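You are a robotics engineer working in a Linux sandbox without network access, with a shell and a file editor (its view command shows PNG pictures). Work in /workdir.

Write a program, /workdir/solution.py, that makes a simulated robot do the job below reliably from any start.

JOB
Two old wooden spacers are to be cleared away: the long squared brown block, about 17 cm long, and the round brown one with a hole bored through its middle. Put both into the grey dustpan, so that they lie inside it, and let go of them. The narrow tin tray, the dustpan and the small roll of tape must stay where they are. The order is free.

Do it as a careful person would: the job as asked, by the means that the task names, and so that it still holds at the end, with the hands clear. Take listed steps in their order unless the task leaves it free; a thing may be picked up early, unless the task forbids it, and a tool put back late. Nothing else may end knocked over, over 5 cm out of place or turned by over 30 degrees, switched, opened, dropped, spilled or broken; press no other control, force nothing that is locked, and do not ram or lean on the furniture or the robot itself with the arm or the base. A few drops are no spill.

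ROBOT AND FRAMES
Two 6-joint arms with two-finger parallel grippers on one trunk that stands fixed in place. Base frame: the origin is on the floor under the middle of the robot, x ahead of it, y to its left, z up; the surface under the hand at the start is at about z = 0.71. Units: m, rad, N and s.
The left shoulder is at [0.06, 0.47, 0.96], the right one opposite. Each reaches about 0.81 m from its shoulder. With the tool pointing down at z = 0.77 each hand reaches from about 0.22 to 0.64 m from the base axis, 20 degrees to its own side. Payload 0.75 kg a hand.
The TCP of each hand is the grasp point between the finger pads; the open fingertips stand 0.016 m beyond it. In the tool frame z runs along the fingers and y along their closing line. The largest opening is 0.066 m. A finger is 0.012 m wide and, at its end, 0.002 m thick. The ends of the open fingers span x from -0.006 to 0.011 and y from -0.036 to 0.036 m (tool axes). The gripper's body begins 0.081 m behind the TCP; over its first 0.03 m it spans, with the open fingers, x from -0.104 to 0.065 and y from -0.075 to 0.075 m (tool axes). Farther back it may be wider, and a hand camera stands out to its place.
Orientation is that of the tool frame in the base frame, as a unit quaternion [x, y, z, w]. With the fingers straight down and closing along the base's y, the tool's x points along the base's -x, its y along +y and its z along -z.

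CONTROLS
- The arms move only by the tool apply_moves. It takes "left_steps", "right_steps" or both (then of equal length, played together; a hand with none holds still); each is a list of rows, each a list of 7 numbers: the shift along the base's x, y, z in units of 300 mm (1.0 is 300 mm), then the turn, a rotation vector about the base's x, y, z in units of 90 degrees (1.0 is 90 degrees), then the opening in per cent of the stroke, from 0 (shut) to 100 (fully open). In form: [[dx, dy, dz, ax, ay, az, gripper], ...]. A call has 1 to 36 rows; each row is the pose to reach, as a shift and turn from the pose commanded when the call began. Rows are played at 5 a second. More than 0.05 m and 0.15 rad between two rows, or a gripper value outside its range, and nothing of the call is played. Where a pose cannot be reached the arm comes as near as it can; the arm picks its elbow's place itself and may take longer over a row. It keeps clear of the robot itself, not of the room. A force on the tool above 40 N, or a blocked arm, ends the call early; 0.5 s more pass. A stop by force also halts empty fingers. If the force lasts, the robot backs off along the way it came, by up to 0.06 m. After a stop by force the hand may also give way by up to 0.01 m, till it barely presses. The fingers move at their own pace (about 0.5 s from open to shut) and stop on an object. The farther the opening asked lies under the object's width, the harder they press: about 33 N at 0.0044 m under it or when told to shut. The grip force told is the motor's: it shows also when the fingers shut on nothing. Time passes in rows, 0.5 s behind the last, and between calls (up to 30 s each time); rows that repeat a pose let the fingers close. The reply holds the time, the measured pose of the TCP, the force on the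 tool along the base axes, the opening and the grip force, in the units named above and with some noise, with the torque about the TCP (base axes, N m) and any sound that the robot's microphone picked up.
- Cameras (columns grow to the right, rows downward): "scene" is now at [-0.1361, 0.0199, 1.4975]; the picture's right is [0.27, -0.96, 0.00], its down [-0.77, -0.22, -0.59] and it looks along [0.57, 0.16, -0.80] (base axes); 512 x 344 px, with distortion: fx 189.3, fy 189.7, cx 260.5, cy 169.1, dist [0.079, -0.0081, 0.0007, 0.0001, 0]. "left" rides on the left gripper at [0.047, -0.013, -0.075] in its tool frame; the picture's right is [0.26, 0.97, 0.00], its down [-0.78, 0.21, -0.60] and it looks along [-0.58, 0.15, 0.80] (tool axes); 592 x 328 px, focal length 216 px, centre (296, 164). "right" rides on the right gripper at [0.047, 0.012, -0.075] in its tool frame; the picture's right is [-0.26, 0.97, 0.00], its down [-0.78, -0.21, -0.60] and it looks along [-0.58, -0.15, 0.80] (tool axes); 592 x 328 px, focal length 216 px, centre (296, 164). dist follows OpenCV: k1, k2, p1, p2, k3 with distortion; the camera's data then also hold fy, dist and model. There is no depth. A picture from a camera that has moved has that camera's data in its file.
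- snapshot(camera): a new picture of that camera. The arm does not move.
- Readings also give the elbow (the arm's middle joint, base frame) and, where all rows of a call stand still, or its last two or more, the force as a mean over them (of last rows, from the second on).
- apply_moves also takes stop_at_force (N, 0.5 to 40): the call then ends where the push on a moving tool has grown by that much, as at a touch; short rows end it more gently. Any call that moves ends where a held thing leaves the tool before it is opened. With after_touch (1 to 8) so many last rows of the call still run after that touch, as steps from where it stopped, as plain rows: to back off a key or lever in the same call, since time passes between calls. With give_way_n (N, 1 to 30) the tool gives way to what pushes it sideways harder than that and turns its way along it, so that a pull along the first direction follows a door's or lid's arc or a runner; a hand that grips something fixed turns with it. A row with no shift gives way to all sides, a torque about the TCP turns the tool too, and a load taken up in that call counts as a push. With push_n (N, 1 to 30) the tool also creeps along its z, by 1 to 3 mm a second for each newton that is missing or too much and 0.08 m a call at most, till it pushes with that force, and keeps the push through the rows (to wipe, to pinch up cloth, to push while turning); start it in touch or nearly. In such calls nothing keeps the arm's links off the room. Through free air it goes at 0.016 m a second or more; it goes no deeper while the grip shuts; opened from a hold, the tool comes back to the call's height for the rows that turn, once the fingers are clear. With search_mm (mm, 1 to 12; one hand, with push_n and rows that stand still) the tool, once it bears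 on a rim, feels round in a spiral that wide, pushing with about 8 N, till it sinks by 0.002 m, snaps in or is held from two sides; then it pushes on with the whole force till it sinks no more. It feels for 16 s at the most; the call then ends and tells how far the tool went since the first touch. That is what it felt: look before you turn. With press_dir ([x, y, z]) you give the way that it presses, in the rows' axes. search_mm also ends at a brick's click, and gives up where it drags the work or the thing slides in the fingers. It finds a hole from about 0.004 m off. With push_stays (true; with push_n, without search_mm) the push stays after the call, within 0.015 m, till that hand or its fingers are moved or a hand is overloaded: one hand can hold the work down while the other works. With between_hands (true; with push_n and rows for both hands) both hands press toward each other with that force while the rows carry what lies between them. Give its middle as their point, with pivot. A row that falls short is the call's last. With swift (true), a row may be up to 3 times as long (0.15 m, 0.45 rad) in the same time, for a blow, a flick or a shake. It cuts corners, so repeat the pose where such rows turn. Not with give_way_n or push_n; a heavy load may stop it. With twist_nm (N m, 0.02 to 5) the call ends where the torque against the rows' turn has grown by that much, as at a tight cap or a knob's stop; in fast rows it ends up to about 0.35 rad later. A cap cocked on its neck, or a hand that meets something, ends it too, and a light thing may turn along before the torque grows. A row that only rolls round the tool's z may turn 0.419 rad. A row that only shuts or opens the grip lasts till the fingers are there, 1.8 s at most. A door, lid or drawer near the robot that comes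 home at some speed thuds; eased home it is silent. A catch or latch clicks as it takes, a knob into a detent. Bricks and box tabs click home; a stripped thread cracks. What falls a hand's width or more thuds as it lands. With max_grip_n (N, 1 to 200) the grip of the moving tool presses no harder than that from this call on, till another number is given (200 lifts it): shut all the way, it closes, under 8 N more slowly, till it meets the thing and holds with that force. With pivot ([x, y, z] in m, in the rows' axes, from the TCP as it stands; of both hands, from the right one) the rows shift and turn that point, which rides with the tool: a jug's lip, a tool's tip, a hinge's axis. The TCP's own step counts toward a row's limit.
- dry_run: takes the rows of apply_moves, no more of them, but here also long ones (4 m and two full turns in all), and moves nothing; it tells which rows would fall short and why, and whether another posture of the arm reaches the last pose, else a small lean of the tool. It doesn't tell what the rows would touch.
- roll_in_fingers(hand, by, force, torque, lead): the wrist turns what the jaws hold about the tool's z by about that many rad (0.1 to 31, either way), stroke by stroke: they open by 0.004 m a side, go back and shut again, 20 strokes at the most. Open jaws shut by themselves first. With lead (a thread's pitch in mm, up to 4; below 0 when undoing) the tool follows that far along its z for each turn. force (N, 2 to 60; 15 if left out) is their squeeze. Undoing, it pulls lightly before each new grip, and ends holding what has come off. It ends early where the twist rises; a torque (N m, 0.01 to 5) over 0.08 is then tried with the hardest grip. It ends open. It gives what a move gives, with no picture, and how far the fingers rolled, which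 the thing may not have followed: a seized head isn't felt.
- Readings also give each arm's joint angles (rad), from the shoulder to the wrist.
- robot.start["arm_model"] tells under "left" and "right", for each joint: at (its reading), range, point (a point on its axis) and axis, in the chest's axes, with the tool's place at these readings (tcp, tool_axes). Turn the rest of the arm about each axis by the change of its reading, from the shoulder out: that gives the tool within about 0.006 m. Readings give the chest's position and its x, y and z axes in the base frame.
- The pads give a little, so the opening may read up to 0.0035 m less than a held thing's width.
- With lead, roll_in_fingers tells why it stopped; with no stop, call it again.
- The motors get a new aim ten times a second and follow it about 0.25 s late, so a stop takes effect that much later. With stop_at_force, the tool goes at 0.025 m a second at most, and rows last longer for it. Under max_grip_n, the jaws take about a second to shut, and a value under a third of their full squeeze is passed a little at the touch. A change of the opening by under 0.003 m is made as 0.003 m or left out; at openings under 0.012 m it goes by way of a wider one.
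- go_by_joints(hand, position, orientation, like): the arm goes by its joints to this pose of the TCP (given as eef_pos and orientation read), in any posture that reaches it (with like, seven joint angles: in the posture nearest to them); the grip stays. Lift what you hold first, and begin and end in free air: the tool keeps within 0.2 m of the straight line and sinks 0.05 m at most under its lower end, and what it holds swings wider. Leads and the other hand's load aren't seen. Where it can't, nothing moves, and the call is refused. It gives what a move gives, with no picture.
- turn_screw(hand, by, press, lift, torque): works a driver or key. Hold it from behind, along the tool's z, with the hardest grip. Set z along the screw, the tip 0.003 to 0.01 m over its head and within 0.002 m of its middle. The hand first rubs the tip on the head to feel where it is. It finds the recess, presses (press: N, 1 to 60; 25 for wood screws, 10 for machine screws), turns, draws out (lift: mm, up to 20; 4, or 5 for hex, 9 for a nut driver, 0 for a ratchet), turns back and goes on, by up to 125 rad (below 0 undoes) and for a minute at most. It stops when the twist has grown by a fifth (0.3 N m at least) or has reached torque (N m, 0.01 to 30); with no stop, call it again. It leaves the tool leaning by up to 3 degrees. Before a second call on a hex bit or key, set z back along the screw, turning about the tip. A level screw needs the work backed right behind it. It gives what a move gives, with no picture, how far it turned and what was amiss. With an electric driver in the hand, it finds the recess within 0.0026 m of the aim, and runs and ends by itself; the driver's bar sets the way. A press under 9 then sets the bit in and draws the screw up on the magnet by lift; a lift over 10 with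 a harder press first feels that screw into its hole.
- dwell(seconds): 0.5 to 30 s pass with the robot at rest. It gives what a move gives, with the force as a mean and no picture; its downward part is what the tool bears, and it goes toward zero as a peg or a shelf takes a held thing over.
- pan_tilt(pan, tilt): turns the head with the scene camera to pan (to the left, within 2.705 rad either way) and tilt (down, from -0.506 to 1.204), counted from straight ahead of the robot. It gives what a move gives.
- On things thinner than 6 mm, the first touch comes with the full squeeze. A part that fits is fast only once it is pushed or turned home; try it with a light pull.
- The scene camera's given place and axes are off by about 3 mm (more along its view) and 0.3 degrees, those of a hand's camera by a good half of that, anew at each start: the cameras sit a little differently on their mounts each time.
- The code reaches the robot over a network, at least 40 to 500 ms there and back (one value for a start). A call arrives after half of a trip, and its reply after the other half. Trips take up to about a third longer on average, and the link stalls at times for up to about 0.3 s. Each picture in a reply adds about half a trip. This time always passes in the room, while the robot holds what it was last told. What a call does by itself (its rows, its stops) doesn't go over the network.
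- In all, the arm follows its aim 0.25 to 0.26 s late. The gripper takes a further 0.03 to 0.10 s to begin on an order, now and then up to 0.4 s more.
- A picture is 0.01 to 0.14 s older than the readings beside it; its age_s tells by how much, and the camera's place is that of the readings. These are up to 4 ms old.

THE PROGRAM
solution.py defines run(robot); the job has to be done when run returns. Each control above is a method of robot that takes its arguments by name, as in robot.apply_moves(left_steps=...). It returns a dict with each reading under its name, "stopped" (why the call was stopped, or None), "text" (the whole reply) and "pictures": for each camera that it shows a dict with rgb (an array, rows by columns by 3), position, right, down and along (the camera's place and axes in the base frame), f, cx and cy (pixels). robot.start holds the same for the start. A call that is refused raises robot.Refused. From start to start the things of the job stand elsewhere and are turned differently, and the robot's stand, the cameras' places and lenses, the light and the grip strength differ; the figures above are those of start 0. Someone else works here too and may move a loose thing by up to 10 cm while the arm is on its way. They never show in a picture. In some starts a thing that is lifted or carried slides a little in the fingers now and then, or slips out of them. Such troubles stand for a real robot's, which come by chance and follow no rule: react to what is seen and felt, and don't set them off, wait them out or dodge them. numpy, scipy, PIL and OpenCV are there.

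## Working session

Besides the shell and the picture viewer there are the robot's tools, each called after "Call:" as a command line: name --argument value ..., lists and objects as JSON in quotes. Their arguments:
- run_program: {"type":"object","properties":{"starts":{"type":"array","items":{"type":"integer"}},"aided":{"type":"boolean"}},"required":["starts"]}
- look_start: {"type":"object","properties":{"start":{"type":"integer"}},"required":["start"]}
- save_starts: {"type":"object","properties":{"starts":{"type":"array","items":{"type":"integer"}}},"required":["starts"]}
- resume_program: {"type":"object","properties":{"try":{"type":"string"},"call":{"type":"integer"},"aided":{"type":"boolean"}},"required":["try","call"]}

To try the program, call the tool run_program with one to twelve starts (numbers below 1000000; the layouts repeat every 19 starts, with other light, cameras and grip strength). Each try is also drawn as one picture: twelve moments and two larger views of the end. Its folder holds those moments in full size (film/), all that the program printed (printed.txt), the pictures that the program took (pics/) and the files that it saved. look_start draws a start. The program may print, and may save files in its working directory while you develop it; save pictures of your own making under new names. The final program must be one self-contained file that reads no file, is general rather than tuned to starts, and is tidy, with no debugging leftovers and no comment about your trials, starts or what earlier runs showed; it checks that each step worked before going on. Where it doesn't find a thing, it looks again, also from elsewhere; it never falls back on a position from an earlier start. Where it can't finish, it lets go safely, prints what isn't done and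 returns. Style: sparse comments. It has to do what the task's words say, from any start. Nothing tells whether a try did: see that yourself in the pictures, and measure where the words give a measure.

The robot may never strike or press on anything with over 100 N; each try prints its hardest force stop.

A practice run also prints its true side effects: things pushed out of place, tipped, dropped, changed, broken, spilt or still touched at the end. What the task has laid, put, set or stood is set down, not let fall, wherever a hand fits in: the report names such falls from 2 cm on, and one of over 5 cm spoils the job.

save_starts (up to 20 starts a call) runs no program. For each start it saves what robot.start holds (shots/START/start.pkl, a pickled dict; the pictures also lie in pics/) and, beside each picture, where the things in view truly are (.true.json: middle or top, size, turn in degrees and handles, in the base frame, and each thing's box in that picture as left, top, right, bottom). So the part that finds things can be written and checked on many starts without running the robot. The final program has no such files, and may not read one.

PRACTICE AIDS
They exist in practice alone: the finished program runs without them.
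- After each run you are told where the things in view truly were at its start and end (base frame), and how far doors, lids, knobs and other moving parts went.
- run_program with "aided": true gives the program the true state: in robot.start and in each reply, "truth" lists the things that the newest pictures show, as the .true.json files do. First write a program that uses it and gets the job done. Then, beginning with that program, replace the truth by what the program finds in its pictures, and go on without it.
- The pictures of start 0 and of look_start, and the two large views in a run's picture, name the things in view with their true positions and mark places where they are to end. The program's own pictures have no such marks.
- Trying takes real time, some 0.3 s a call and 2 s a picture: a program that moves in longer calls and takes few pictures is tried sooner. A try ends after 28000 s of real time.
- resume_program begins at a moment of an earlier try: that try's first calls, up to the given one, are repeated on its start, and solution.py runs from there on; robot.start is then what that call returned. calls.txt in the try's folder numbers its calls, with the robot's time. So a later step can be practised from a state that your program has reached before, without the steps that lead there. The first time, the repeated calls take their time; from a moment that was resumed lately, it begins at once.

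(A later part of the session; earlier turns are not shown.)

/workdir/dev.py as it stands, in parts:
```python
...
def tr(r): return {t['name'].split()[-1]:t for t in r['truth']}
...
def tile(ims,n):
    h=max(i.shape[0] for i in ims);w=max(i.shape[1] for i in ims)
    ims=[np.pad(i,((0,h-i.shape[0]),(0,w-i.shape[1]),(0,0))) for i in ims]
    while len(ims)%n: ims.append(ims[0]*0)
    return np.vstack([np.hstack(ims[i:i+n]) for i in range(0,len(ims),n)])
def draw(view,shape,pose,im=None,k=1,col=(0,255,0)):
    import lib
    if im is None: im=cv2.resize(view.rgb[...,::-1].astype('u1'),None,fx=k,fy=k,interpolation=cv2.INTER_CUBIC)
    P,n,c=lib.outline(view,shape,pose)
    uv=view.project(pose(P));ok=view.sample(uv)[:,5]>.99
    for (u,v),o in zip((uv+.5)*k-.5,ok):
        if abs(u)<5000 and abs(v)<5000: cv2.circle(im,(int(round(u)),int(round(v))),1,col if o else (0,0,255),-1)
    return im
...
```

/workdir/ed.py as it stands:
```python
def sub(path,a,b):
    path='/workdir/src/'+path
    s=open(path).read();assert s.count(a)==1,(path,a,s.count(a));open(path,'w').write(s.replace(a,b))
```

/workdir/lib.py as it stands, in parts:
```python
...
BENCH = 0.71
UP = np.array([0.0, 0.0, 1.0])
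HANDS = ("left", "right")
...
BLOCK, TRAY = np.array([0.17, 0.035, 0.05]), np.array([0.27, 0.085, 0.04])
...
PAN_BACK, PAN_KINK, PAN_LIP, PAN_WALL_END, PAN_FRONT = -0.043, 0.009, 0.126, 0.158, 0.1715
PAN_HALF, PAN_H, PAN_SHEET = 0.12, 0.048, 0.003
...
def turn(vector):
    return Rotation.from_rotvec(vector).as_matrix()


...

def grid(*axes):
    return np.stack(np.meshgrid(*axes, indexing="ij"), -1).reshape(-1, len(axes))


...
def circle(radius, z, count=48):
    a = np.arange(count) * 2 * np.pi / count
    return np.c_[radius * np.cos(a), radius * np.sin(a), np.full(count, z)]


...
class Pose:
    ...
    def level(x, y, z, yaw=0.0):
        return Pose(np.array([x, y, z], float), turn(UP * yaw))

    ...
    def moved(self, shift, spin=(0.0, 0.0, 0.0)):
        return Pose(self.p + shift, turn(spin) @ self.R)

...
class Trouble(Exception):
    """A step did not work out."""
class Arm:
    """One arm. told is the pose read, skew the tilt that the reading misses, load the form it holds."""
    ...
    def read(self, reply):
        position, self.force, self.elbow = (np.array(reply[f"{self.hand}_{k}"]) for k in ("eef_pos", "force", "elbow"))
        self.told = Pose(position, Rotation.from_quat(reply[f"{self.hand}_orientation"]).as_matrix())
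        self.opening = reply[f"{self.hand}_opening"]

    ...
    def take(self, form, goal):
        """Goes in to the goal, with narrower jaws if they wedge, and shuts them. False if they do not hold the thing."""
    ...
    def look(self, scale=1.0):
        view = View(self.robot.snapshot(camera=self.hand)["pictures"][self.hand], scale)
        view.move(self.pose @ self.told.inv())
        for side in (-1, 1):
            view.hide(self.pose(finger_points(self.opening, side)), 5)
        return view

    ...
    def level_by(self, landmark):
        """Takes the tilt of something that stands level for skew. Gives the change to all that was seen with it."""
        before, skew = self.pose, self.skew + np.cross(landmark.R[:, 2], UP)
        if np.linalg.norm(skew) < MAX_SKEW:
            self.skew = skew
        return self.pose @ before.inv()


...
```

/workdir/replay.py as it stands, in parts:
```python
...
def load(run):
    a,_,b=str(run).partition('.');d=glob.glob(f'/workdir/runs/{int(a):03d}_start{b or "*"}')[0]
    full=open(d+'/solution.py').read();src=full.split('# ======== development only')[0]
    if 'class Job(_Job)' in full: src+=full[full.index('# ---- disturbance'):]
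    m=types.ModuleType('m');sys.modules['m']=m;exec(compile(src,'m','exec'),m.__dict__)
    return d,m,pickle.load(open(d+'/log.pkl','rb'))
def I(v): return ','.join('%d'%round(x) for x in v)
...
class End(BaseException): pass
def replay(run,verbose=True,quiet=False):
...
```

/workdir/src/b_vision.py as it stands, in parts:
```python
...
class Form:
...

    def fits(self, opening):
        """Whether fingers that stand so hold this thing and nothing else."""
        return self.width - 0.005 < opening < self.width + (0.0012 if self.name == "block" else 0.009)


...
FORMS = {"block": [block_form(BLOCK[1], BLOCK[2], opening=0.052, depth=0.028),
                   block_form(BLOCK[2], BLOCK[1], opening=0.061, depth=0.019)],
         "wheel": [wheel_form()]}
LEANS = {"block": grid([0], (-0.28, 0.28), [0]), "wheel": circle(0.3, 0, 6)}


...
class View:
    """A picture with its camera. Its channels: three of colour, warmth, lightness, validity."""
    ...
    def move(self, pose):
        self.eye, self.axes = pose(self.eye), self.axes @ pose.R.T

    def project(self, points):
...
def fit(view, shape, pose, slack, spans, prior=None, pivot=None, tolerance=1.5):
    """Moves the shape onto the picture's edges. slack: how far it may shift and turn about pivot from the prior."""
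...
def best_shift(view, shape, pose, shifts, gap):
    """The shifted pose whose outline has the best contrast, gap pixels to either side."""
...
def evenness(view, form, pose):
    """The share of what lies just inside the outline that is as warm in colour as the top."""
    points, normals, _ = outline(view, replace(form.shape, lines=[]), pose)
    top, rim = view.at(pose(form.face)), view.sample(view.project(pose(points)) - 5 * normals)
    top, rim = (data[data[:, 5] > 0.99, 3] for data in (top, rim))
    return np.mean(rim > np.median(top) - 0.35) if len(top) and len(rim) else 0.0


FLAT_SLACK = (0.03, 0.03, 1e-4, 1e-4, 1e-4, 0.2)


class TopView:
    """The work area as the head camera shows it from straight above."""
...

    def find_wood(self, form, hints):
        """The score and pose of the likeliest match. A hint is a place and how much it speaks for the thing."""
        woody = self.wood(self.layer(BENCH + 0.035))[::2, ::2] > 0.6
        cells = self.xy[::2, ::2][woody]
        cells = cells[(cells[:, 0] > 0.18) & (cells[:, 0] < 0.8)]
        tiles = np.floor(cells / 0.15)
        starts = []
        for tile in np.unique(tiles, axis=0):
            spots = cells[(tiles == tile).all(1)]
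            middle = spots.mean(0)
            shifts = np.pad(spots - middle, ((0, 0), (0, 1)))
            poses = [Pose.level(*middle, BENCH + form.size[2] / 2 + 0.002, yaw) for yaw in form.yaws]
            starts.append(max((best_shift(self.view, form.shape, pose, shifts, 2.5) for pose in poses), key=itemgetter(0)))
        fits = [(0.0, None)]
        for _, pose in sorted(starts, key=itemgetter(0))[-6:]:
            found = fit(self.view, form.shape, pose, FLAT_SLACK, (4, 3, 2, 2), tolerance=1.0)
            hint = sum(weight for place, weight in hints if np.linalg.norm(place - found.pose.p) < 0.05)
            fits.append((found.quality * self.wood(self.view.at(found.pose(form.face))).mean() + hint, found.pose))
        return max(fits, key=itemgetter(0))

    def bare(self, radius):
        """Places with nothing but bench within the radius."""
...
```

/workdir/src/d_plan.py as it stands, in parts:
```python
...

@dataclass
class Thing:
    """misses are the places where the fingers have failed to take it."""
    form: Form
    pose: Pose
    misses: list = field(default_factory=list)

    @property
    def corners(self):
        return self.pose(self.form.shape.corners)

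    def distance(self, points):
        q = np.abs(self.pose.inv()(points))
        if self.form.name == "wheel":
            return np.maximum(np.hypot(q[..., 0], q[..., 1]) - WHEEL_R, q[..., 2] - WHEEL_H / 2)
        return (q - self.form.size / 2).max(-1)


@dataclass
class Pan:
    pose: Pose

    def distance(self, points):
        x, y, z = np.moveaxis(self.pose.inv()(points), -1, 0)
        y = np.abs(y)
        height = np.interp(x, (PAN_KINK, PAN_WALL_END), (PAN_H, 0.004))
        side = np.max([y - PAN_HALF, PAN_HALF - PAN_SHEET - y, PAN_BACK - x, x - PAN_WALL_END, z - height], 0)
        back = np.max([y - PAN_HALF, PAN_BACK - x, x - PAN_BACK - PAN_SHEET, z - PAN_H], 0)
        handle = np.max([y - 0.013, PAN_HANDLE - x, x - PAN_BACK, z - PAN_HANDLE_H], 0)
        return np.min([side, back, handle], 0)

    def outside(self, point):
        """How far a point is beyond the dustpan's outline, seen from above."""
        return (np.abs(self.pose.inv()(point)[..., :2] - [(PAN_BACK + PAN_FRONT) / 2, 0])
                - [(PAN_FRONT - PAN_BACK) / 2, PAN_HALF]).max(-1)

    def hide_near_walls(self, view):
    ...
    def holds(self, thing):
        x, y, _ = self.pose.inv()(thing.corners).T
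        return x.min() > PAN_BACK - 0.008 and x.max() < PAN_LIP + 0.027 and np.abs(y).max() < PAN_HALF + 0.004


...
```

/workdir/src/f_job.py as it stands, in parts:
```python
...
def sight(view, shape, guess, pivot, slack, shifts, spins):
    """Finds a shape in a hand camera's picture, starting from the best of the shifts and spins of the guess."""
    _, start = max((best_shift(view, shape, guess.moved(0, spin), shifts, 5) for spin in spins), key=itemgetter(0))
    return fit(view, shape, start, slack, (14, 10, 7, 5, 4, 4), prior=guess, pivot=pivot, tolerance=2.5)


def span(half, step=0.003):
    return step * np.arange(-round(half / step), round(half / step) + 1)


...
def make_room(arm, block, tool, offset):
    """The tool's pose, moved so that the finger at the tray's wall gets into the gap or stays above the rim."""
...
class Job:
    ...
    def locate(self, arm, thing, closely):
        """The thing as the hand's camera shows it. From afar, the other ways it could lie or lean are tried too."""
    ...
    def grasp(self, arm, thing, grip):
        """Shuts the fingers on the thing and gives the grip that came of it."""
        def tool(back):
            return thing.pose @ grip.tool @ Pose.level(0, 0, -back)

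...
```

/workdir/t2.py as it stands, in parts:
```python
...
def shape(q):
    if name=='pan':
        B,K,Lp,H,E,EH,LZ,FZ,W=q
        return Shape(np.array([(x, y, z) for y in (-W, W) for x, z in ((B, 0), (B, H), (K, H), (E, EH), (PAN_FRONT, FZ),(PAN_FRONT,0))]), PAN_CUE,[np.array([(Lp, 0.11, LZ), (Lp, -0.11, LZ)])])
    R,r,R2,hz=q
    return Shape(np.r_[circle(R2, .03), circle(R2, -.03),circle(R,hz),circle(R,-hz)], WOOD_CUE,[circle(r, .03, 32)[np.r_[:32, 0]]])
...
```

```bash
cd /workdir && cat src/f_job.py; cat replay.py; cat mess.py
```

```text
# ---------------------------------------------------------------- the job

def sight(view, shape, guess, pivot, slack, shifts, spins):
    """Finds a shape in a hand camera's picture, starting from the best of the shifts and spins of the guess."""
    _, start = max((best_shift(view, shape, guess.moved(0, spin), shifts, 5) for spin in spins), key=itemgetter(0))
    return fit(view, shape, start, slack, (14, 10, 7, 5, 4, 4), prior=guess, pivot=pivot, tolerance=2.5)


def span(half, step=0.003):
    return step * np.arange(-round(half / step), round(half / step) + 1)


def attempt(step, *args):
    try:
        step(*args)
    except Trouble as trouble:
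        print(trouble)
        return False
    return True


def off_centre(view, block, point):
    """How far a point of the block lies to the left of the tray's middle line. Zero if it is not in the tray."""
    view.hide(block.corners, 2)
    guess = Pose.level(*block.pose.p[:2], block.corners[:, 2].min() + 0.016, block.pose.yaw)
    tray = sight(view, TRAY_SHAPE, guess, guess.p, (0.04, 0.03, 0.002, 0.01, 0.01, 0.15),
                 grid(span(0.054, 0.006), span(0.027), [0]) @ guess.R.T, span(0.15, 0.05)[:, None] * UP)
    return tray.pose.inv()(point)[1] * (tray.quality > 0.65)


def make_room(arm, block, tool, offset):
    """The tool's pose, moved so that the finger at the tray's wall gets into the gap or stays above the rim."""
    form, outward = block.form, np.sign(offset) * block.pose.R[:, 1]
    gap = TRAY_ROOM - abs(offset) - form.width / 2
    if gap > MIN_GAP:
        return tool.moved(-outward * max(form.opening - form.width - gap + 0.002, 0) / 2)
    if form.size[2] > TRAY[2]:
        return tool.moved(UP * (form.depth - 0.011))
    top = block.pose(UP * form.size[2] / 2) + 0.012 * outward
    arm.drag(Pose(top - FINGERTIP * tool.R[:, 2], tool.R), -outward * (abs(offset) + 0.01))
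    raise Trouble("the block left no room for a finger and was drawn off the tray's wall")


class Job:
    def __init__(self, robot):
        self.robot = robot
        self.arms = {hand: Arm(robot, hand) for hand in HANDS}
        self.forms = dict(FORMS)
        self.hints, self.misses = ({name: [] for name in FORMS} for _ in range(2))
        self.pan, self.things, self.pan_home, self.bare = None, {}, None, None

    def head_view(self):
        return View(self.robot.snapshot(camera="scene")["pictures"]["scene"])

    def top_views(self):
        for pan, tilt in HEAD_POSES:
            self.robot.pan_tilt(pan=pan, tilt=tilt)
            yield TopView(self.head_view())
        for arm in self.arms.values():
            arm.park(LOOKOUT)
            self.robot.pan_tilt(pan=0.5 * np.sign(arm.shoulder[1]), tilt=0.9)
            views = self.head_view(), arm.look(0.5)
            arm.park()
            yield from map(TopView, views)

    def survey(self):
        for arm in self.arms.values():
            arm.park()
        self.pan, self.things, self.bare = None, {}, None
        for top in self.top_views():
            for name in FORMS.keys() - self.things.keys():
                score, pose, form = max((top.find_wood(form, self.hints[name]) + (form,) for form in self.forms[name]),
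                                        key=lambda found: found[0] + 0.1 * (found[2] is self.forms[name][0]))
                if score > 0.45:
                    self.things[name] = Thing(form, pose, self.misses[name])
            for thing in self.things.values():
                top.view.hide(thing.corners, 1)
            if self.pan is None and (found := top.find_pan(self.pan_home)):
                self.pan, self.bare, self.pan_home = Pan(found.pose), top.bare(0.07), self.pan_home or found.pose
            if self.pan and len(self.things) == len(FORMS):
                return self.refit_in_pan(top.view)
        raise Trouble("not everything is in sight")

    def refit_in_pan(self, view):
        view.unhide()
        self.pan.hide_near_walls(view)
        for thing in self.things.values():
            if self.pan.outside(thing.pose.p) < 0:
                start = thing.pose.moved(UP * PAN_SHEET)
                thing.pose = fit(view, thing.form.shape, start, FLAT_SLACK, (3, 2, 2), tolerance=1.0).pose

    def locate(self, arm, thing, closely):
        """The thing as the hand's camera shows it. From afar, the other ways it could lie or lean are tried too."""
        name, view, fits = thing.form.name, arm.look(), []
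        forms, leans, search = ([thing.form], [], 0.015) if closely else (FORMS[name], LEANS[name], 0.03)
        oblong = name == "block"
        shifts = grid(span(search * (1 + oblong)), span(search), [0]) @ turn(UP * thing.pose.yaw).T
        slack = (0.02, 0.02, 0.008, 0.06, 0.06, 0.1 if oblong else 1e-4)
        for form, lean in itertools.product(forms, [np.zeros(3), *leans]):
            guess = thing.pose.moved(0, thing.pose.R @ lean)
            guess.p[2] += thing.corners[:, 2].min() - guess(form.shape.corners)[:, 2].min()
            spins = span((0.24 if lean.any() else 0.08) * oblong, 0.08)[:, None] * UP
            found = sight(view, form.shape, guess, arm.pose.p, slack, shifts, spins)
            found.quality *= evenness(view, form, found.pose)
            doubt = (((found.pose.p - guess.p) / (0.03, 0.03, 0.015)) ** 2).sum() + (form is not thing.form) + 1.5 * lean.any()
            fits.append((found.quality - 0.1 * doubt, form, found))
        _, form, found = max(fits, key=itemgetter(0))
        if found.quality < 0.55 or found.seen < 0.25:
            self.hints[name].append((thing.pose.p, -0.2))
            raise Trouble(f"the {name} is not where it was seen")
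        self.forms[name], self.hints[name] = [form], [(found.pose.p, 0.2)]
        if form is not thing.form:
            raise Trouble(f"the {name} lies on its other side")
        change = arm.level_by(found.pose)
        view.move(change)
        return Thing(form, change @ found.pose), view

    def grasp(self, arm, thing, grip):
        """Shuts the fingers on the thing and gives the grip that came of it."""
        def tool(back):
            return thing.pose @ grip.tool @ Pose.level(0, 0, -back)

        form, planned = thing.form, tool(0).p
        arm.jaws = form.opening
        arm.travel(tool(0.13))
        arm.nudge(tool(0.09))
        thing, view = self.locate(arm, thing, closely=False)
        offset = off_centre(view, thing, tool(0).p) if form.name == "block" else 0.0
        arm.nudge(tool(0.06))
        arm.nudge(tool(0.038))
        thing, _ = self.locate(arm, thing, closely=True)
        if not arm.take(form, make_room(arm, thing, tool(0), offset) if offset else tool(0)):
            self.forms[form.name] = [other for other in FORMS[form.name] if other.fits(arm.opening)] or FORMS[form.name]
            self.misses[form.name].append(planned)
            raise Trouble(f"the fingers did not get round the {form.name}")
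        self.forms[form.name], self.hints[form.name] = FORMS[form.name], []
        held = thing.pose.inv() @ arm.pose
        held.p[1] = grip.tool.p[1]
        return replace(grip, tool=held)

    def check_grip(self, arm, grip):
        """The grip as it now is: the load may have slid or turned in the fingers."""
        view = arm.look()
        view.move(arm.pose.inv())
        round_one = arm.load.name == "wheel"
        found = sight(view, arm.load.shape, grip.tool.inv(), np.zeros(3),
                      (0.006, 0.004, 0.008, 0.12, 0.12, 1e-4) if round_one else (0.008, 0.0015, 0.008, 0.02, 0.12, 0.02),
                      grid(span(0.012), [0], span(0.015) + 0.012), grid(span(0.12 * round_one, 0.12), span(0.24, 0.08), [0]))
        return replace(grip, tool=found.pose.inv()) if found.quality > 0.55 else grip

    def check_aim(self, arm, grip):
        """The grip as the head camera sees it, which also is to see the dustpan where it was."""
        view, load = self.head_view(), Thing(arm.load, arm.pose @ grip.tool.inv())
        for name, thing in self.things.items():
            if name != load.form.name:
                view.hide(thing.corners, 1)
        _, start = best_shift(view, load.form.shape, load.pose, grid(span(0.021), span(0.021), [0]), 1.5)
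        slack = (0.012, 0.012, 0.002, 0.03, 0.03, 0.04 if load.form.name == "block" else 1e-4)
        found = fit(view, load.form.shape, start, slack, (3, 2, 2, 2), prior=load.pose, tolerance=1.0)
        arm.hide_in(view)
        view.hide(load.corners, 2)
        pan = TopView(view).find_pan(self.pan.pose)
        if pan and np.abs(pan.pose(PAN_SHAPE.corners) - self.pan.pose(PAN_SHAPE.corners)).max() > 0.02:
            raise Trouble("the dustpan is not where it was seen")
        return replace(grip, tool=found.pose.inv() @ arm.pose) if found.quality > 0.35 else grip

    def hover(self, arm, grip, spots):
        """Brings the load over the best of the spots. Gives the grip and that spot."""
        for there in (False, True, True):
            grip = self.check_grip(arm, grip)
            bulk = grip.tool.inv()(arm.load.shape.corners)
            _, goal = spots.best(arm.hand, grip, arm.pose if there else None)
            if goal is None:
                raise Trouble(f"no place for the {arm.load.name} is within reach")
            above = (goal @ grip.tool).moved(spots.slide + UP * CARRY)
            shift, spin = arm.pose.to(above)
            if there and np.linalg.norm(shift[:2]) < 0.035 and np.linalg.norm(spin) < 0.3:
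                break
            arm.rise(UP, arm.pose.p[2] + BENCH + CARRY - arm.pose(bulk)[:, 2].min())
            arm.travel(above, bulk)
        return grip, goal

    def place(self, arm, grip, spots):
        for _ in range(3):
            arm.rise(UP, arm.pose.p[2] + BENCH + CARRY - (arm.pose @ grip.tool.inv())(arm.load.shape.corners)[:, 2].min())
            grip, goal = self.hover(arm, grip, spots)
            arm.nudge((goal @ grip.tool).moved(spots.slide + UP * 0.068))
            tool = goal @ (self.check_aim(arm, grip) if spots.in_pan else grip).tool
            arm.settle(tool.moved(spots.slide), UP)
            if all(arm.advance(tool.moved(shift), -UP) < 0.006 for shift in (spots.slide + UP * 0.036, UP * 0.02)):
                arm.settle(tool, UP)
                arm.lower()
                if arm.pose.p[2] < tool.p[2] + 0.015:
                    self.forms[arm.load.name], self.hints[arm.load.name], arm.load = [arm.load], [(goal.p, 0.2)], None
                    return
        raise Trouble(f"the {arm.load.name} met something on its way down")

    def carry_out(self, move):
        arm, source = self.arms[move.hand], move.thing.pose
        try:
            grip = self.grasp(arm, move.thing, move.grip)
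            if not attempt(self.place, arm, grip, move.spots) and arm.load:
                self.place(arm, grip, Spots(arm.load, Pose.level(*source.p[:2], BENCH, source.yaw), np.zeros((1, 3)),
                                            move.spots.obstacles, False))
        finally:
            if arm.load:
                attempt(arm.lower)
            arm.let_go(move.thing.form.opening)

    def left_to_do(self):
        return [name for name in FORMS if not (self.pan and name in self.things and self.pan.holds(self.things[name]))]

    def work(self):
        for moves_left in range(MAX_MOVES, -1, -1):
            if not attempt(self.survey):
                continue
            if not (self.left_to_do() and moves_left):
                return
            move = plan_next(self.pan, self.things["block"], self.things["wheel"], self.bare)
            if move.hand is None:
                return print("nothing more is within reach")
            attempt(self.carry_out, move)


def run(robot):
    job = Job(robot)
    job.work()
    undone = job.left_to_do()
    print(f"Not done: not seen in the dustpan: {', '.join(undone)}." if undone else "Both lie in the dustpan.")
"""replay.py RUN [-v]: re-runs the try's own solution on its log, drawing every fit."""
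import sys,pickle,glob,types,numpy as np,cv2
from dev import tile,tr,tpose,draw
np.set_printoptions(precision=1,suppress=True,linewidth=220)
def load(run):
    a,_,b=str(run).partition('.');d=glob.glob(f'/workdir/runs/{int(a):03d}_start{b or "*"}')[0]
    full=open(d+'/solution.py').read();src=full.split('# ======== development only')[0]
    if 'class Job(_Job)' in full: src+=full[full.index('# ---- disturbance'):]
    m=types.ModuleType('m');sys.modules['m']=m;exec(compile(src,'m','exec'),m.__dict__)
    return d,m,pickle.load(open(d+'/log.pkl','rb'))
def I(v): return ','.join('%d'%round(x) for x in v)
def near(r,p):
    T=[t for t in r.get('truth',[]) if 'wood' in t['name']]
    if not T: return ''
    t=min(T,key=lambda t:np.linalg.norm(t['centre']-p))
    return '| %s y%d t%d'%(I((t['centre']-p)*1000),t['yaw'],t['tilt'])
class End(BaseException): pass
def replay(run,verbose=True,quiet=False):
    d,m,(start,log)=load(run)
    class R:
        class Refused(Exception): pass
        def __init__(s): s.start=start;s.i=0
        def __getattr__(s,name):
            def call(**kw):
                if s.i>=len(log): raise End
                n,k,r=log[s.i];s.i+=1
                assert n==name,(s.i,n,name)
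                if isinstance(r,tuple): raise R.Refused(r[1])
                return r
            return call
    robot=R();ims={};fits=[]
    def draw(view,shape,pose,col,text=''):
        k=1
        if robot.i not in ims: ims[robot.i]=[cv2.putText(view.rgb[...,::-1].astype('u1').copy(),str(robot.i),(4,16),0,.6,(0,255,255),2),0]
        im=ims[robot.i][0];ims[robot.i][1]+=1
        P,n,c=m.outline(view,shape,pose);uv=view.project(pose(P));ok=view.sample(uv)[:,5]>.99
        for (u,v),o in zip(uv,ok):
            if abs(u)<5000 and abs(v)<5000: cv2.circle(im,(int(round(u)),int(round(v))),1 if view.dist is None else 0,col if o else (0,0,255),-1)
        cv2.putText(im,text,(4,16+14*ims[robot.i][1]),0,.45,(0,255,255),1)
    sight=m.sight
    def sight2(view,shape,guess,tool,*a,**k):
        f=sight(view,shape,guess,tool,*a,**k);s,w=guess.to(f.pose)
        name='tray' if shape is getattr(m,'TRAY_SHAPE',0) else 'wheel' if len(shape.corners)>20 else 'block'
        fits.append((robot.i,name,f,guess))
        if not quiet and (sys._getframe(1).f_locals.get('lean',np.zeros(1)).any()==False or f.quality>.9): print('   #%d sight %s q %.2f seen %.2f'%(robot.i,name,f.quality,f.seen),I(s*1000),'rot',I(np.degrees(w)),'rel',I((f.pose.p-tool)*1000))
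        if not sys._getframe(1).f_locals.get('lean',np.zeros(1)).any() or f.quality>.9: draw(view,shape,f.pose,(0,255,0),'%s %.2f %.2f'%(name,f.quality,f.seen))
        return f
    m.sight=sight2
    fp,fw=m.TopView.find_pan,m.TopView.find_wood
    def fp2(s,*a,**k):
        f=fp(s,*a,**k)
        if not quiet: print('   #%d scene pan'%robot.i,f and '%s %d q%.2f s%.2f'%(I(f.pose.p[:2]*1000),np.degrees(f.pose.yaw),f.quality,f.seen))
        draw(s.view,m.PAN_SHAPE,f.pose if f else m.Pose.level(9,9,0),(0,255,0),'pan %.2f'%f.quality if f else 'no pan');return f
    def fw2(s,forms,*a,**k):
        f0=f=fw(s,forms,*a,**k)
        if isinstance(forms,list): form,pose=(f[0],f[1].pose) if f else (forms[0],None)
        else: form,pose=forms,f[1] if isinstance(f,tuple) else f
        q=pose and m.fit(s.view,form.shape,pose,m.FLAT_SLACK,(2,),tolerance=1.0).quality*s.wood(s.view.at(pose(form.face))).mean()
        if not quiet: print('   #%d scene'%robot.i,form.name,pose and '%s %d q%.2f w%.3f'%(I(pose.p*1000),np.degrees(pose.yaw),q,form.width))
        if pose: draw(s.view,form.shape,pose,(255,255,0),'%s %.2f'%(form.name,q))
        return f0
    m.TopView.find_pan,m.TopView.find_wood=fp2,fw2
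    play=m.Arm.play
    def play2(s,poses,*a,**k):
        b=s.told;st=[f.f_code.co_name for f in frames()]
        try: return play(s,poses,*a,**k)
        finally:
            r=log[robot.i-1][2];h=s.hand
            if verbose: print('#%d'%robot.i,h[0],'/'.join(st[:2][::-1]),'at',I(s.told.p*1000),'cmd',I((poses[-1].p-b.p)*1000),'got',I((s.told.p-b.p)*1000),'F',I(r[h+'_force']),'M %.1f'%getattr(s,'moment',0),'op %.1f'%(1000*s.opening),'r %.3f'%m.posture(h,s.told.p,s.told.R)[0],near(r,s.told.p),(r['stopped'] or '')[:70])
    def frames():
        f=sys._getframe(2)
        while f and f.f_code.co_filename=='m': yield f;f=f.f_back
    m.Arm.play=play2
    pn=m.plan_next
    def pn2(pan,*a,**k):
        mv=pn(pan,*a,**k)
        if not quiet:
            import t4;print('   PLAN',t4.show(mv,pan))
        return mv
    m.plan_next=pn2
    ca=m.Job.check_aim
    def ca2(s,arm,grip):
        g=ca(s,arm,grip)
        if not quiet: print('   #%d aim'%robot.i,'same' if g is grip else I(((arm.pose@g.tool.inv()).p-(arm.pose@grip.tool.inv()).p)*1000))
        return g
    m.Job.check_aim=ca2
    try: m.run(robot)
    except End: print('log ended')
    return [v[0] for v in ims.values()],fits
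if __name__=='__main__':
    ims,_=replay(sys.argv[1],'-v' in sys.argv)
    cv2.imwrite('/workdir/pics/a.png',tile(ims[:12],3))
    if len(ims)>12: cv2.imwrite('/workdir/pics/b.png',tile(ims[12:24],3))


# ---- disturbance for testing: opens the jaws somewhere along the carry
_Job = Job
class Job(_Job):
    def hover(s, arm, grip, spots):
        if not hasattr(s, 'todo'):
            s.todo, s.rng = list(MESS), np.random.default_rng(int(abs(s.robot.start['left_eef_pos'][0]) * 1e4) + SEED)
        if arm.load.name not in s.todo or not spots.in_pan:
            return _Job.hover(s, arm, grip, spots)
        s.todo.remove(arm.load.name)
        grip = s.check_grip(arm, grip); bulk = grip.tool.inv()(arm.load.shape.corners)
        _, goal = spots.best(arm.hand, grip)
        arm.rise(UP, arm.pose.p[2] + BENCH + CARRY - arm.pose(bulk)[:, 2].min())
        poses = [arm.reachable(p, 0.016) for p in route(arm.hand, arm.told, (goal @ grip.tool).moved(spots.slide + UP * CARRY), bulk)]
        u = s.rng.uniform(*RANGE); poses = poses[:max(3, int(u * len(poses)) + 2)]
        name, arm.load = arm.load.name, None
        arm.play(poses[:-3]) if len(poses) > 3 else 0
        arm.jaws = 0.066; arm.play(poses[-3:] + [poses[-1]] * 5); arm.jaws = 0
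        r = s.robot.snapshot(camera='scene')
        for t in r['truth']:
            if ('offcut' if name == 'block' else 'wheel') in t['name']:
                print('MESS u%.2f' % u, name, np.round(t['centre'], 3).tolist(), t.get('yaw'), 'tilt', t.get('tilt'), 'pan', np.round(1000 * s.pan.pose.inv()(t['centre']))[:2].tolist())
        raise Trouble('dropped')
```

```bash
cd /workdir && cp -r src src_v3 && cat v1.py | head -30; cat dev.py | head -60; cat ed.py; ls runs | tail -30
```

```text
import sys,numpy as np,cv2,replay
from lib import *
d,m,(start,log)=replay.load(sys.argv[1]);ims=[]
for i in map(int,sys.argv[2:]):
    n,k,r=log[i-1];print(i,n,list(r.get('pictures',{})))
    j=i-1
    while 'right_eef_pos' not in log[j][2]: j-=1
    q=log[j][2]
    for h,p in r.get('pictures',{}).items():
        if h=='scene': continue
        v=View(p);im=cv2.resize(p['rgb'][...,::-1],None,fx=2,fy=2,interpolation=cv2.INTER_CUBIC)
        im=(255*(im/255.)**0.6).astype('u1')
        T=Pose(np.array(q[h+'_eef_pos']),Rotation.from_quat(q[h+'_orientation']).as_matrix())
        for s in(-1,1):
            for u in v.project(T(finger_points(q[h+'_opening'],s)[:4])): cv2.circle(im,tuple((2*u+.5).round().astype(int).tolist()),2,(0,255,0),-1)
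        ims.append(im)
cv2.imwrite('pics/a.png',np.vstack(ims))
import cv2,numpy as np,pickle,json
from scipy.spatial.transform import Rotation as Rot
def S(s): return pickle.load(open(f'/workdir/shots/{s}/start.pkl','rb'))
def truth(s):
    T={}
    for c in ['scene','left','right']:
        for t in json.load(open(f'/workdir/shots/{s}/pics/000_{c}.true.json'))['things']: T[t['name'].split()[-1]]=t
    return T
def tr(r): return {t['name'].split()[-1]:t for t in r['truth']}
def proj(p,P,pos=None,R=None):
    if R is None: R=np.array([p['right'],p['down'],p['along']])
    if pos is None: pos=p['position']
    c=(np.asarray(P)-pos)@R.T
    x=c[...,0]/c[...,2];y=c[...,1]/c[...,2]
    if 'dist' in p:
        k1,k2,p1,p2,k3=p['dist'];r2=x*x+y*y;g=1+k1*r2+k2*r2**2+k3*r2**3
        x,y=x*g+2*p1*x*y+p2*(r2+2*x*x),y*g+p1*(r2+2*y*y)+2*p2*x*y
    return np.stack([p['f']*x+p['cx']-.5,p.get('fy',p['f'])*y+p['cy']-.5],-1)
def Rz(a): return Rot.from_euler('z',a,degrees=True).as_matrix()
def tile(ims,n):
    h=max(i.shape[0] for i in ims);w=max(i.shape[1] for i in ims)
    ims=[np.pad(i,((0,h-i.shape[0]),(0,w-i.shape[1]),(0,0))) for i in ims]
    while len(ims)%n: ims.append(ims[0]*0)
    return np.vstack([np.hstack(ims[i:i+n]) for i in range(0,len(ims),n)])
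def draw(view,shape,pose,im=None,k=1,col=(0,255,0)):
    import lib
    if im is None: im=cv2.resize(view.rgb[...,::-1].astype('u1'),None,fx=k,fy=k,interpolation=cv2.INTER_CUBIC)
    P,n,c=lib.outline(view,shape,pose)
    uv=view.project(pose(P));ok=view.sample(uv)[:,5]>.99
    for (u,v),o in zip((uv+.5)*k-.5,ok):
        if abs(u)<5000 and abs(v)<5000: cv2.circle(im,(int(round(u)),int(round(v))),1,col if o else (0,0,255),-1)
    return im
def tpose(T,name):
    import lib
    t=T[{'pan':'dustpan','block':'offcut'}.get(name,name)]
    return lib.Pose.level(*t['centre'][:2],0.71 if name=='pan' else t['centre'][2],np.radians(t['yaw']+(90 if name=='block' else 0)))
def sub(path,a,b):
    path='/workdir/src/'+path
    s=open(path).read();assert s.count(a)==1,(path,a,s.count(a));open(path,'w').write(s.replace(a,b))
020_start4
020_start5
020_start6
020_start7
020_start8
020_start9
021_start112
021_start113
021_start114
021_start115
021_start116
021_start117
021_start118
021_start119
021_start120
021_start121
021_start122
021_start123
022_start0
022_start1
022_start10
022_start11
022_start2
022_start3
022_start4
022_start5
022_start6
022_start7
022_start8
022_start9
```

```bash
cd /workdir && cat > e1.py <<'EOF'
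from ed import sub
sub('b_vision.py','''    def fits(self, opening):''','''    def resting(self, xy, R, floor):
        return Pose(np.r_[xy, floor - (self.shape.corners @ R[2]).min()], R)

    def fits(self, opening):''')
sub('b_vision.py','''LEANS = {"block": grid([0], (-0.28, 0.28), [0]), "wheel": circle(0.3, 0, 6)}
''','''# Rotation vectors by which a thing may lean after a fall.
LEVEL = np.zeros((1, 3))
LEANS = {"block": grid([0], (-0.28, 0.28), [0]), "wheel": circle(0.3, 0, 6)}
STEEP_LEANS = {"block": grid([0], (-0.5, 0.5), [0]), "wheel": circle(0.65, 0, 12)}
''')
sub('b_vision.py','''    def find_wood(self, form, hints):''','''    def find_wood(self, form, hints, leans):''')
sub('b_vision.py','''            poses = [Pose.level(*middle, BENCH + form.size[2] / 2 + 0.002, yaw) for yaw in form.yaws]
            starts.append(max((best_shift(self.view, form.shape, pose, shifts, 2.5) for pose in poses), key=itemgetter(0)))
        fits = [(0.0, None)]
        for _, pose in sorted(starts, key=itemgetter(0))[-6:]:
            found = fit(self.view, form.shape, pose, FLAT_SLACK, (4, 3, 2, 2), tolerance=1.0)
            hint = sum(weight for place, weight in hints if np.linalg.norm(place - found.pose.p) < 0.05)
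''','''            poses = [form.resting(middle, turn(UP * yaw) @ R, BENCH + 0.002) for yaw in form.yaws for R in turn(leans)]
            starts.append(best_of(best_shift(self.view, form.shape, pose, shifts, 2.5) for pose in poses))
        fits = [(0.0, None)]
        for _, pose in sorted(starts, key=itemgetter(0))[-6:]:
            found = fit(self.view, form.shape, pose, LEANING_SLACK if leans.any() else FLAT_SLACK, (4, 3, 2, 2), tolerance=1.0)
            hint = sum(weight for place, weight in hints if np.linalg.norm((place - found.pose.p)[:2]) < 0.05)
''')
sub('b_vision.py','''        return max(fits, key=itemgetter(0))

    def bare''','''        return best_of(fits)

    def bare''')
sub('b_vision.py','''FLAT_SLACK = (0.03, 0.03, 1e-4, 1e-4, 1e-4, 0.2)
''','''FLAT_SLACK = (0.03, 0.03, 1e-4, 1e-4, 1e-4, 0.2)
LEANING_SLACK = (0.03, 0.03, 1e-4, 0.1, 0.1, 0.2)
''')
sub('a_head.py','''def grid(*axes):''','''def best_of(options):
    """Of tuples that begin with a score, the one with the highest."""
    return max(options, key=itemgetter(0))


def grid(*axes):''')
EOF
python e1.py && sh build.sh && cat > t9.py <<'EOF'
import sys,numpy as np,cv2,replay,time
import lib
from lib import *
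from dev import tile,draw,tr
ims=[]
for a in sys.argv[1:]:
    run,i=a.split('#');d,m,(start,log)=replay.load(run);n,k,r=log[int(i)-1]
    top=TopView(View(r['pictures']['scene']));T=tr(r)
    for name,key in(('wheel','wheel'),('block','offcut')):
        t=T.get(key)
        out=[]
        im=None
        for form in FORMS[name]:
          for L,col in((LEVEL,(0,255,0)),(STEEP_LEANS[name],(255,0,255))):
            t0=time.time();s,p=top.find_wood(form,[],L)
            out.append('%.2f d%s tilt%d (%.1fs)'%(s,t and np.round(1000*(p.p-t['centre'])).astype(int).tolist(),np.degrees(np.arccos(p.R[2,2].clip(-1,1))),time.time()-t0))
            if name=='wheel':
                im=draw(top.view,form.shape,p,None,5,col);u,v=(5*top.view.project(np.array(t['centre']))).astype(int)
                ims.append(im[max(v-140,0):v+140,max(u-160,0):u+160])
        print(a,name,t and t['tilt'],' | '.join(out))
cv2.imwrite('pics/a.png',tile(ims,4))
EOF
python t9.py 22.5#129 22.6#95 22.11#171 22.7#28 22.9#30 22.8#26
```

```text
22.5#129 wheel 38 0.63 d[13, 4, -28] tilt0 (0.1s) | 0.95 d[-3, -2, -1] tilt38 (0.6s)
22.5#129 block 90 0.46 d[164, -821, 4] tilt0 (0.4s) | 0.57 d[-13, -7, 42] tilt22 (0.7s) | 0.83 d[12, 2, -4] tilt0 (0.4s) | 0.95 d[-10, -2, 35] tilt16 (0.7s)
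22.6#95 wheel 41 0.26 d[31, 20, -29] tilt0 (0.1s) | 0.75 d[-6, 4, -2] tilt40 (0.8s)
22.6#95 block 2 0.89 d[-3, 5, -3] tilt0 (0.5s) | 0.94 d[-51, 6, 35] tilt25 (0.9s) | 0.70 d[7, -4, -10] tilt0 (0.5s) | 0.62 d[-23, 3, 28] tilt29 (0.9s)
22.11#171 wheel 90 0.51 d[35, -4, -34] tilt0 (0.1s) | 0.67 d[9, 0, -7] tilt42 (0.6s)
22.11#171 block 2 0.40 d[118, -540, -3] tilt0 (0.4s) | 0.43 d[76, -457, 35] tilt27 (0.7s) | 0.44 d[116, -548, -11] tilt0 (0.4s) | 0.47 d[205, 23, 28] tilt30 (0.7s)
22.7#28 wheel 0 1.00 d[4, -2, 2] tilt0 (0.1s) | 0.66 d[-13, -14, 29] tilt32 (0.5s)
22.7#28 block 90 0.65 d[30, -17, -30] tilt0 (0.3s) | 0.76 d[-9, 18, 8] tilt23 (0.5s) | 0.95 d[36, -20, -37] tilt0 (0.3s) | 0.82 d[17, -32, 1] tilt23 (0.5s)
22.9#30 wheel 0 1.00 d[-3, -7, 2] tilt0 (0.1s) | 0.75 d[-20, -18, 29] tilt34 (0.4s)
22.9#30 block 90 0.37 d[161, -532, -26] tilt0 (0.3s) | 0.87 d[-11, -3, 12] tilt31 (0.5s) | 0.49 d[5, 9, -34] tilt0 (0.3s) | 1.00 d[-6, -5, 5] tilt27 (0.5s)
22.8#26 wheel 0 1.00 d[-3, -1, 2] tilt0 (0.2s) | 0.75 d[-23, -12, 29] tilt37 (1.0s)
22.8#26 block 14 0.82 d[37, -2, -52] tilt0 (0.7s) | 0.96 d[11, -1, -14] tilt25 (1.3s) | 0.84 d[43, -2, -59] tilt0 (0.7s) | 0.96 d[16, -2, -21] tilt27 (1.3s)
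```

View /workdir/pics/a.png

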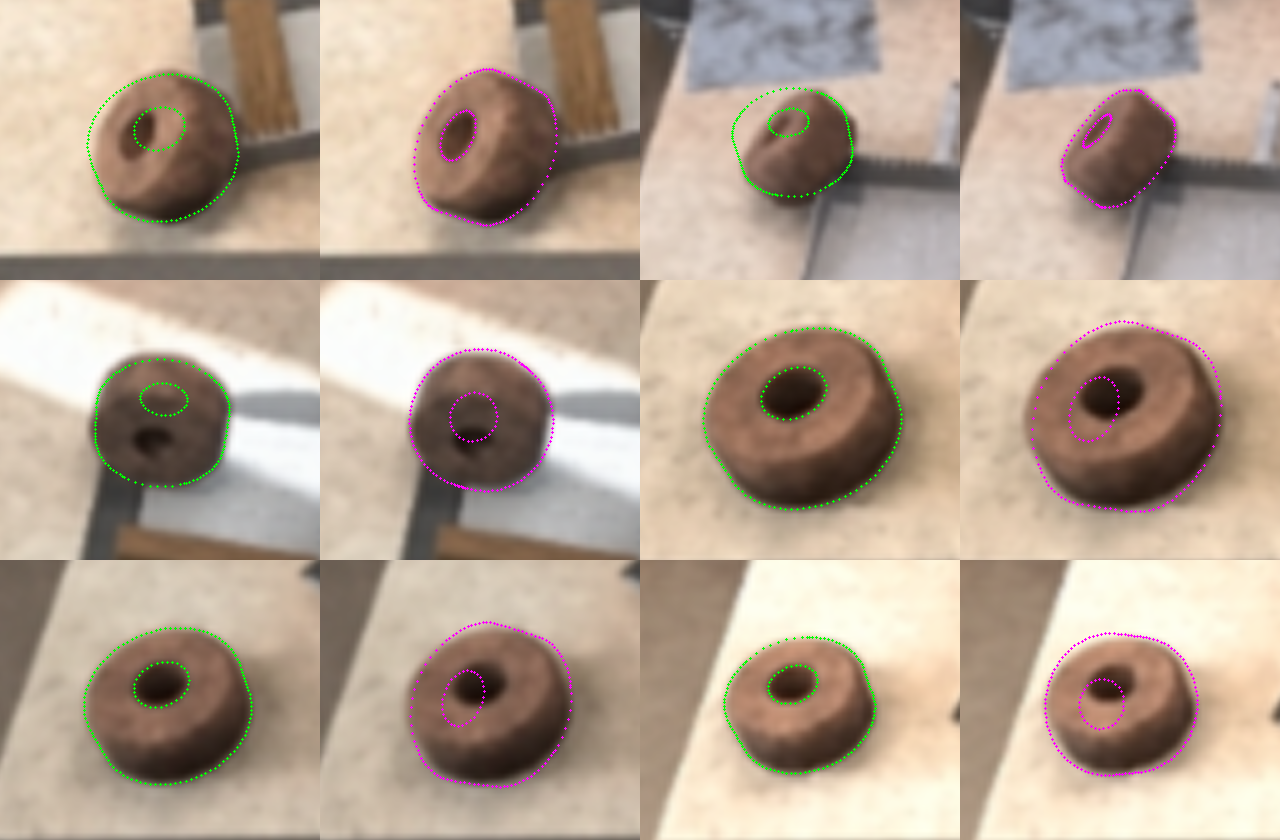

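```bash
cd /workdir && cat > e1.py <<'EOF'
from ed import sub
sub('f_job.py','''class Job:
    def __init__(self, robot):
        self.robot = robot
        self.arms = {hand: Arm(robot, hand) for hand in HANDS}
        self.forms = dict(FORMS)
        self.hints, self.misses = ({name: [] for name in FORMS} for _ in range(2))
''','''@dataclass
class Notes:
    """What is known of a thing: how it may lie, hints to its place, failed grips, where it was seen from."""
    forms: list
    may_lean: bool = False
    hints: list = field(default_factory=list)
    misses: list = field(default_factory=list)
    eye: np.ndarray = None

    def find(self, top):
        options = []
        for form in self.forms:
            for leans in (LEVEL, STEEP_LEANS[form.name])[:1 + self.may_lean]:
                score, pose = top.find_wood(form, self.hints, leans)
                score -= 0.2 * leans.any()
                options.append((score + 0.1 * (form is self.forms[0]), score, Thing(form, pose, self.misses)))
        _, score, thing = best_of(options)
        self.eye = top.view.eye
        return thing if score > 0.45 else None

    def guesses(self, thing):
        """The ways of lying, leaning or resting on a rim that look alike from the eye, each with its doubt."""
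        name, seen = thing.form.name, thing.pose
        attitudes = [(0.0, seen.R)] + [(1.5, turn(UP * seen.yaw) @ R) for R in turn(np.r_[LEVEL, LEANS[name]])]
        ray = (self.eye - seen.p) / (self.eye - seen.p)[2]
        for form, (doubt, R), raised in itertools.product(FORMS[name], attitudes, range(1 + self.may_lean)):
            height = form.resting(seen.p[:2], R, thing.corners[:, 2].min() + raised * TRAY[2]).p[2]
            yield doubt + (form is not thing.form) + raised, form, Pose(seen.p + ray * (height - seen.p[2]), R)


class Job:
    def __init__(self, robot):
        self.robot = robot
        self.arms = {hand: Arm(robot, hand) for hand in HANDS}
        self.notes = {name: Notes(forms) for name, forms in FORMS.items()}
''')
sub('f_job.py','''                score, pose, form = max((top.find_wood(form, self.hints[name]) + (form,) for form in self.forms[name]),
                                        key=lambda found: found[0] + 0.1 * (found[2] is self.forms[name][0]))
                if score > 0.45:
                    self.things[name] = Thing(form, pose, self.misses[name])
''','''                if thing := self.notes[name].find(top):
                    self.things[name] = thing
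''')
sub('f_job.py','''        raise Trouble("not everything is in sight")
''','''        for name in FORMS.keys() - self.things.keys():
            self.notes[name] = Notes(FORMS[name], may_lean=True)
        raise Trouble("not everything is in sight")
''')
s=open('src/f_job.py').read()
a=s.index('    def locate(');b=s.index('    def grasp(')
s=s[:a]+'''    def locate(self, arm, thing, closely):
        """The thing as the hand's camera shows it. From afar, the other ways it could lie are tried too."""
        name, view, fits = thing.form.name, arm.look(), []
        notes, oblong, search = self.notes[name], name == "block", 0.015 if closely else 0.03
        shifts = grid(span(search * (1 + oblong)), span(search), [0]) @ turn(UP * thing.pose.yaw).T
        slack = (0.02, 0.02, 0.008, 0.06, 0.06, 0.1 if oblong else 1e-4)
        for doubt, form, guess in [(0, thing.form, thing.pose)] if closely else notes.guesses(thing):
            spins = span((0.24 if doubt > 1 else 0.08) * oblong, 0.08)[:, None] * UP
            found = sight(view, form.shape, guess, arm.pose.p, slack, shifts, spins)
            found.quality *= evenness(view, form, found.pose)
            doubt += (((found.pose.p - guess.p) / (0.03, 0.03, 0.015)) ** 2).sum()
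            fits.append((found.quality - 0.1 * doubt, form, found))
        _, form, found = best_of(fits)
        if found.quality < 0.55 or found.seen < 0.25:
            notes.hints.append((thing.pose.p, -0.2))
            raise Trouble(f"the {name} is not where it was seen")
        notes.forms, notes.hints = [form], [(found.pose.p, 0.2)]
        if form is not thing.form:
            raise Trouble(f"the {name} lies on its other side")
        change = arm.level_by(found.pose)
        view.move(change)
        return Thing(form, change @ found.pose), view

'''+s[b:]
open('src/f_job.py','w').write(s)
sub('f_job.py','''        if not arm.take(form, make_room(arm, thing, tool(0), offset) if offset else tool(0)):
            self.forms[form.name] = [other for other in FORMS[form.name] if other.fits(arm.opening)] or FORMS[form.name]
            self.misses[form.name].append(planned)
            raise Trouble(f"the fingers did not get round the {form.name}")
        self.forms[form.name], self.hints[form.name] = FORMS[form.name], []
''','''        notes.forms, notes.may_lean = FORMS[form.name], True
        if not arm.take(form, make_room(arm, thing, tool(0), offset) if offset else tool(0)):
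            notes.forms = [other for other in notes.forms if other.fits(arm.opening)] or notes.forms
            notes.misses.append(planned)
            raise Trouble(f"the fingers did not get round the {form.name}")
        notes.hints = []
''')
sub('f_job.py','''        form, planned = thing.form, tool(0).p
''','''        form, notes, planned = thing.form, self.notes[thing.form.name], tool(0).p
''')
sub('f_job.py','''                    self.forms[arm.load.name], self.hints[arm.load.name], arm.load = [arm.load], [(goal.p, 0.2)], None
''','''                    self.notes[arm.load.name], arm.load = Notes([arm.load], hints=[(goal.p, 0.2)]), None
''')
sub('f_job.py','''    _, start = max((best_shift(view, shape, guess.moved(0, spin), shifts, 5) for spin in spins), key=itemgetter(0))
''','''    _, start = best_of(best_shift(view, shape, guess.moved(0, spin), shifts, 5) for spin in spins)
''')
sub('d_plan.py','''        return x.min() > PAN_BACK - 0.008 and x.max() < PAN_LIP + 0.027 and np.abs(y).max() < PAN_HALF + 0.004
''','''        within = x.min() > PAN_BACK - 0.008 and x.max() < PAN_LIP + 0.027 and np.abs(y).max() < PAN_HALF + 0.004
        return within and thing.pose.R[2, 2] > 0.95
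''')
EOF
python e1.py && sh build.sh && python -c "import lib"; cat dbg.py
```

```text
# ======== development only
import pickle, traceback, time as _time
_run = run
class _Proxy:
    def __init__(s, robot):
        s.robot = robot; s.start = robot.start; s.log = []; s.Refused = robot.Refused
    def __getattr__(s, name):
        def call(**kw):
            try:
                r = getattr(s.robot, name)(**kw)
            except s.robot.Refused as e:
                s.log.append((name, kw, ('refused', str(e)))); raise
            s.log.append((name, kw, r)); return r
        return call
def run(robot):
    p = _Proxy(robot); t0 = _time.process_time()
    try:
        _run(p)
    except BaseException:
        print(traceback.format_exc())
    print('calls', len(p.log), 'cpu %.0f' % (_time.process_time() - t0), 't', [r['t'] for _, _, r in p.log if isinstance(r, dict) and 't' in r][-1:])
    pickle.dump((robot.start, p.log), open('log.pkl', 'wb'))
```

```bash
cd /workdir && python - <<'EOF'
s=open('replay.py').read()
s=s.replace("(sys._getframe(1).f_locals.get('lean',np.zeros(1)).any()==False or f.quality>.9)","(not sys._getframe(1).f_locals.get('doubt',0) or f.quality>.85)")
s=s.replace("if not sys._getframe(1).f_locals.get('lean',np.zeros(1)).any() or f.quality>.9:","if not sys._getframe(1).f_locals.get('doubt',0) or f.quality>.85:")
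s=s.replace("print('   #%d sight %s q %.2f seen %.2f'%(robot.i,name,f.quality,f.seen)","print('   #%d sight %s d%.1f q %.2f seen %.2f'%(robot.i,name,sys._getframe(1).f_locals.get('doubt',0),f.quality,f.seen)")
s=s.replace("""    src=""","""    src=""")
s=s.replace("    if 'class Job(_Job)' in full:","    if '-n' in sys.argv: src=open('/workdir/lib.py').read()\n    if 'class Job(_Job)' in full:")
s=s.replace("q=pose and m.fit(","q=f[0] if isinstance(f,tuple) else pose and m.fit(")
s=s.replace("'%s %d q%.2f w%.3f'%(I(pose.p*1000),np.degrees(pose.yaw),q,form.width)","'%s %d t%d q%.2f w%.3f'%(I(pose.p*1000),np.degrees(pose.yaw),np.degrees(np.arccos(min(pose.R[2,2],1))),q,form.width)")
open('replay.py','w').write(s)
EOF
cat > t10.py <<'EOF'
"""t10.py -n RUNS: first call at which the present lib departs from a logged try."""
import sys,glob,io,contextlib,numpy as np,replay,time
from multiprocessing import Pool
def one(run):
    d,m,(start,log)=replay.load(run)
    class R:
        class Refused(Exception): pass
        def __init__(s): s.start=start;s.i=0
        def __getattr__(s,name):
            def call(**kw):
                if s.i>=len(log): raise replay.End('beyond')
                n,k,r=log[s.i];s.i+=1
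                if n!=name: raise replay.End('%d %s/%s'%(s.i,n,name))
                for key in kw:
                    if key.endswith('steps'):
                        if key not in k: raise replay.End('%d hand'%s.i)
                        e=np.abs(np.array(kw[key][-1])-np.array(k[key][-1]))
                        if e[:3].max()>0.015 or e[3:6].max()>.05: raise replay.End('%d rows %s'%(s.i,np.round(e[:6]*([300]*3+[90]*3))))
                if isinstance(r,tuple): raise R.Refused(r[1])
                return r
            return call
    r=R();o=io.StringIO();t=time.process_time()
    with contextlib.redirect_stdout(o):
        try: m.run(r);res='same %d/%d'%(r.i,len(log))
        except replay.End as e: res='DIFF %s /%d'%(e,len(log))
    return '%s %s cpu %d | %s'%(run,res,time.process_time()-t,o.getvalue().replace('\n','; ')[-150:] if 'DIFF' in res else '')
runs=[]
for a in sys.argv[1:]:
    if a.startswith('-'): continue
    runs+=[a] if '.' in a else ['%s.%s'%(a,d.split('start')[1]) for d in sorted(glob.glob('runs/%03d_*'%int(a)))]
with Pool(4) as p:
    for s in p.imap(one,runs): print(s)
EOF
nproc; OMP_NUM_THREADS=1 OPENBLAS_NUM_THREADS=1 python t10.py -n 21 22
```

```text
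2
21.112 same 87/87 cpu 9 | 
21.113 same 69/69 cpu 7 | 
21.114 same 120/120 cpu 13 | 
21.115 same 68/68 cpu 7 | 
21.116 same 67/67 cpu 6 | 
21.117 same 66/66 cpu 7 | 
21.118 same 80/80 cpu 11 | 
21.119 DIFF 6 rows [12.  4. 31.  0.  0.  0.] /68 cpu 3 | 
21.120 same 85/85 cpu 8 | 
21.121 same 82/82 cpu 10 | 
21.122 same 88/88 cpu 12 | 
21.123 DIFF 26 snapshot/apply_moves /200 cpu 12 | the block has slipped out; 
22.0 same 162/162 cpu 26 | 
22.1 same 150/150 cpu 19 | 
22.10 same 112/112 cpu 15 | 
22.11 DIFF 193 pan_tilt/apply_moves /261 cpu 54 | ; the wheel is not where it was seen; MESS u0.79 wheel [0.618, -0.104, 0.776] -103.0 tilt 90 pan [121.0, -34.0]; dropped; not everything is in sight; 
22.2 same 176/176 cpu 41 | 
22.3 same 144/144 cpu 16 | 
22.4 same 110/110 cpu 16 | 
22.5 DIFF 131 rows [ 8.  1. 43.  2.  0.  0.] /239 cpu 19 | k [0.466, -0.165, 0.727] -10.0 tilt 90 pan [53.0, -213.0]; dropped; MESS u0.47 wheel [0.304, 0.178, 0.77] -100.0 tilt 38 pan [-34.0, 157.0]; dropped; 
22.6 DIFF 97 snapshot/apply_moves /237 cpu 15 |  0 pan [18.0, 346.0]; dropped; the wheel is not where it was seen; MESS u0.49 wheel [0.61, 0.227, 0.771] -160.0 tilt 41 pan [-41.0, -148.0]; dropped; 
22.7 DIFF 33 rows [ 1.  8. 23.  0.  1.  0.] /166 cpu 11 | MESS u0.44 block [0.48, -0.352, 0.767] -96.0 tilt 90 pan [-54.0, -340.0]; dropped; 
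22.8 DIFF 31 rows [ 2.  3. 21.  0.  0.  0.] /82 cpu 13 | MESS u0.65 block [0.394, -0.069, 0.789] -164.0 tilt 14 pan [-69.0, 52.0]; dropped; 
22.9 DIFF 32 rows [ 8. 18. 34.  1.  1.  0.] /117 cpu 8 | MESS u0.46 block [0.43, -0.19, 0.763] 140.0 tilt 90 pan [-172.0, -60.0]; dropped; 
```

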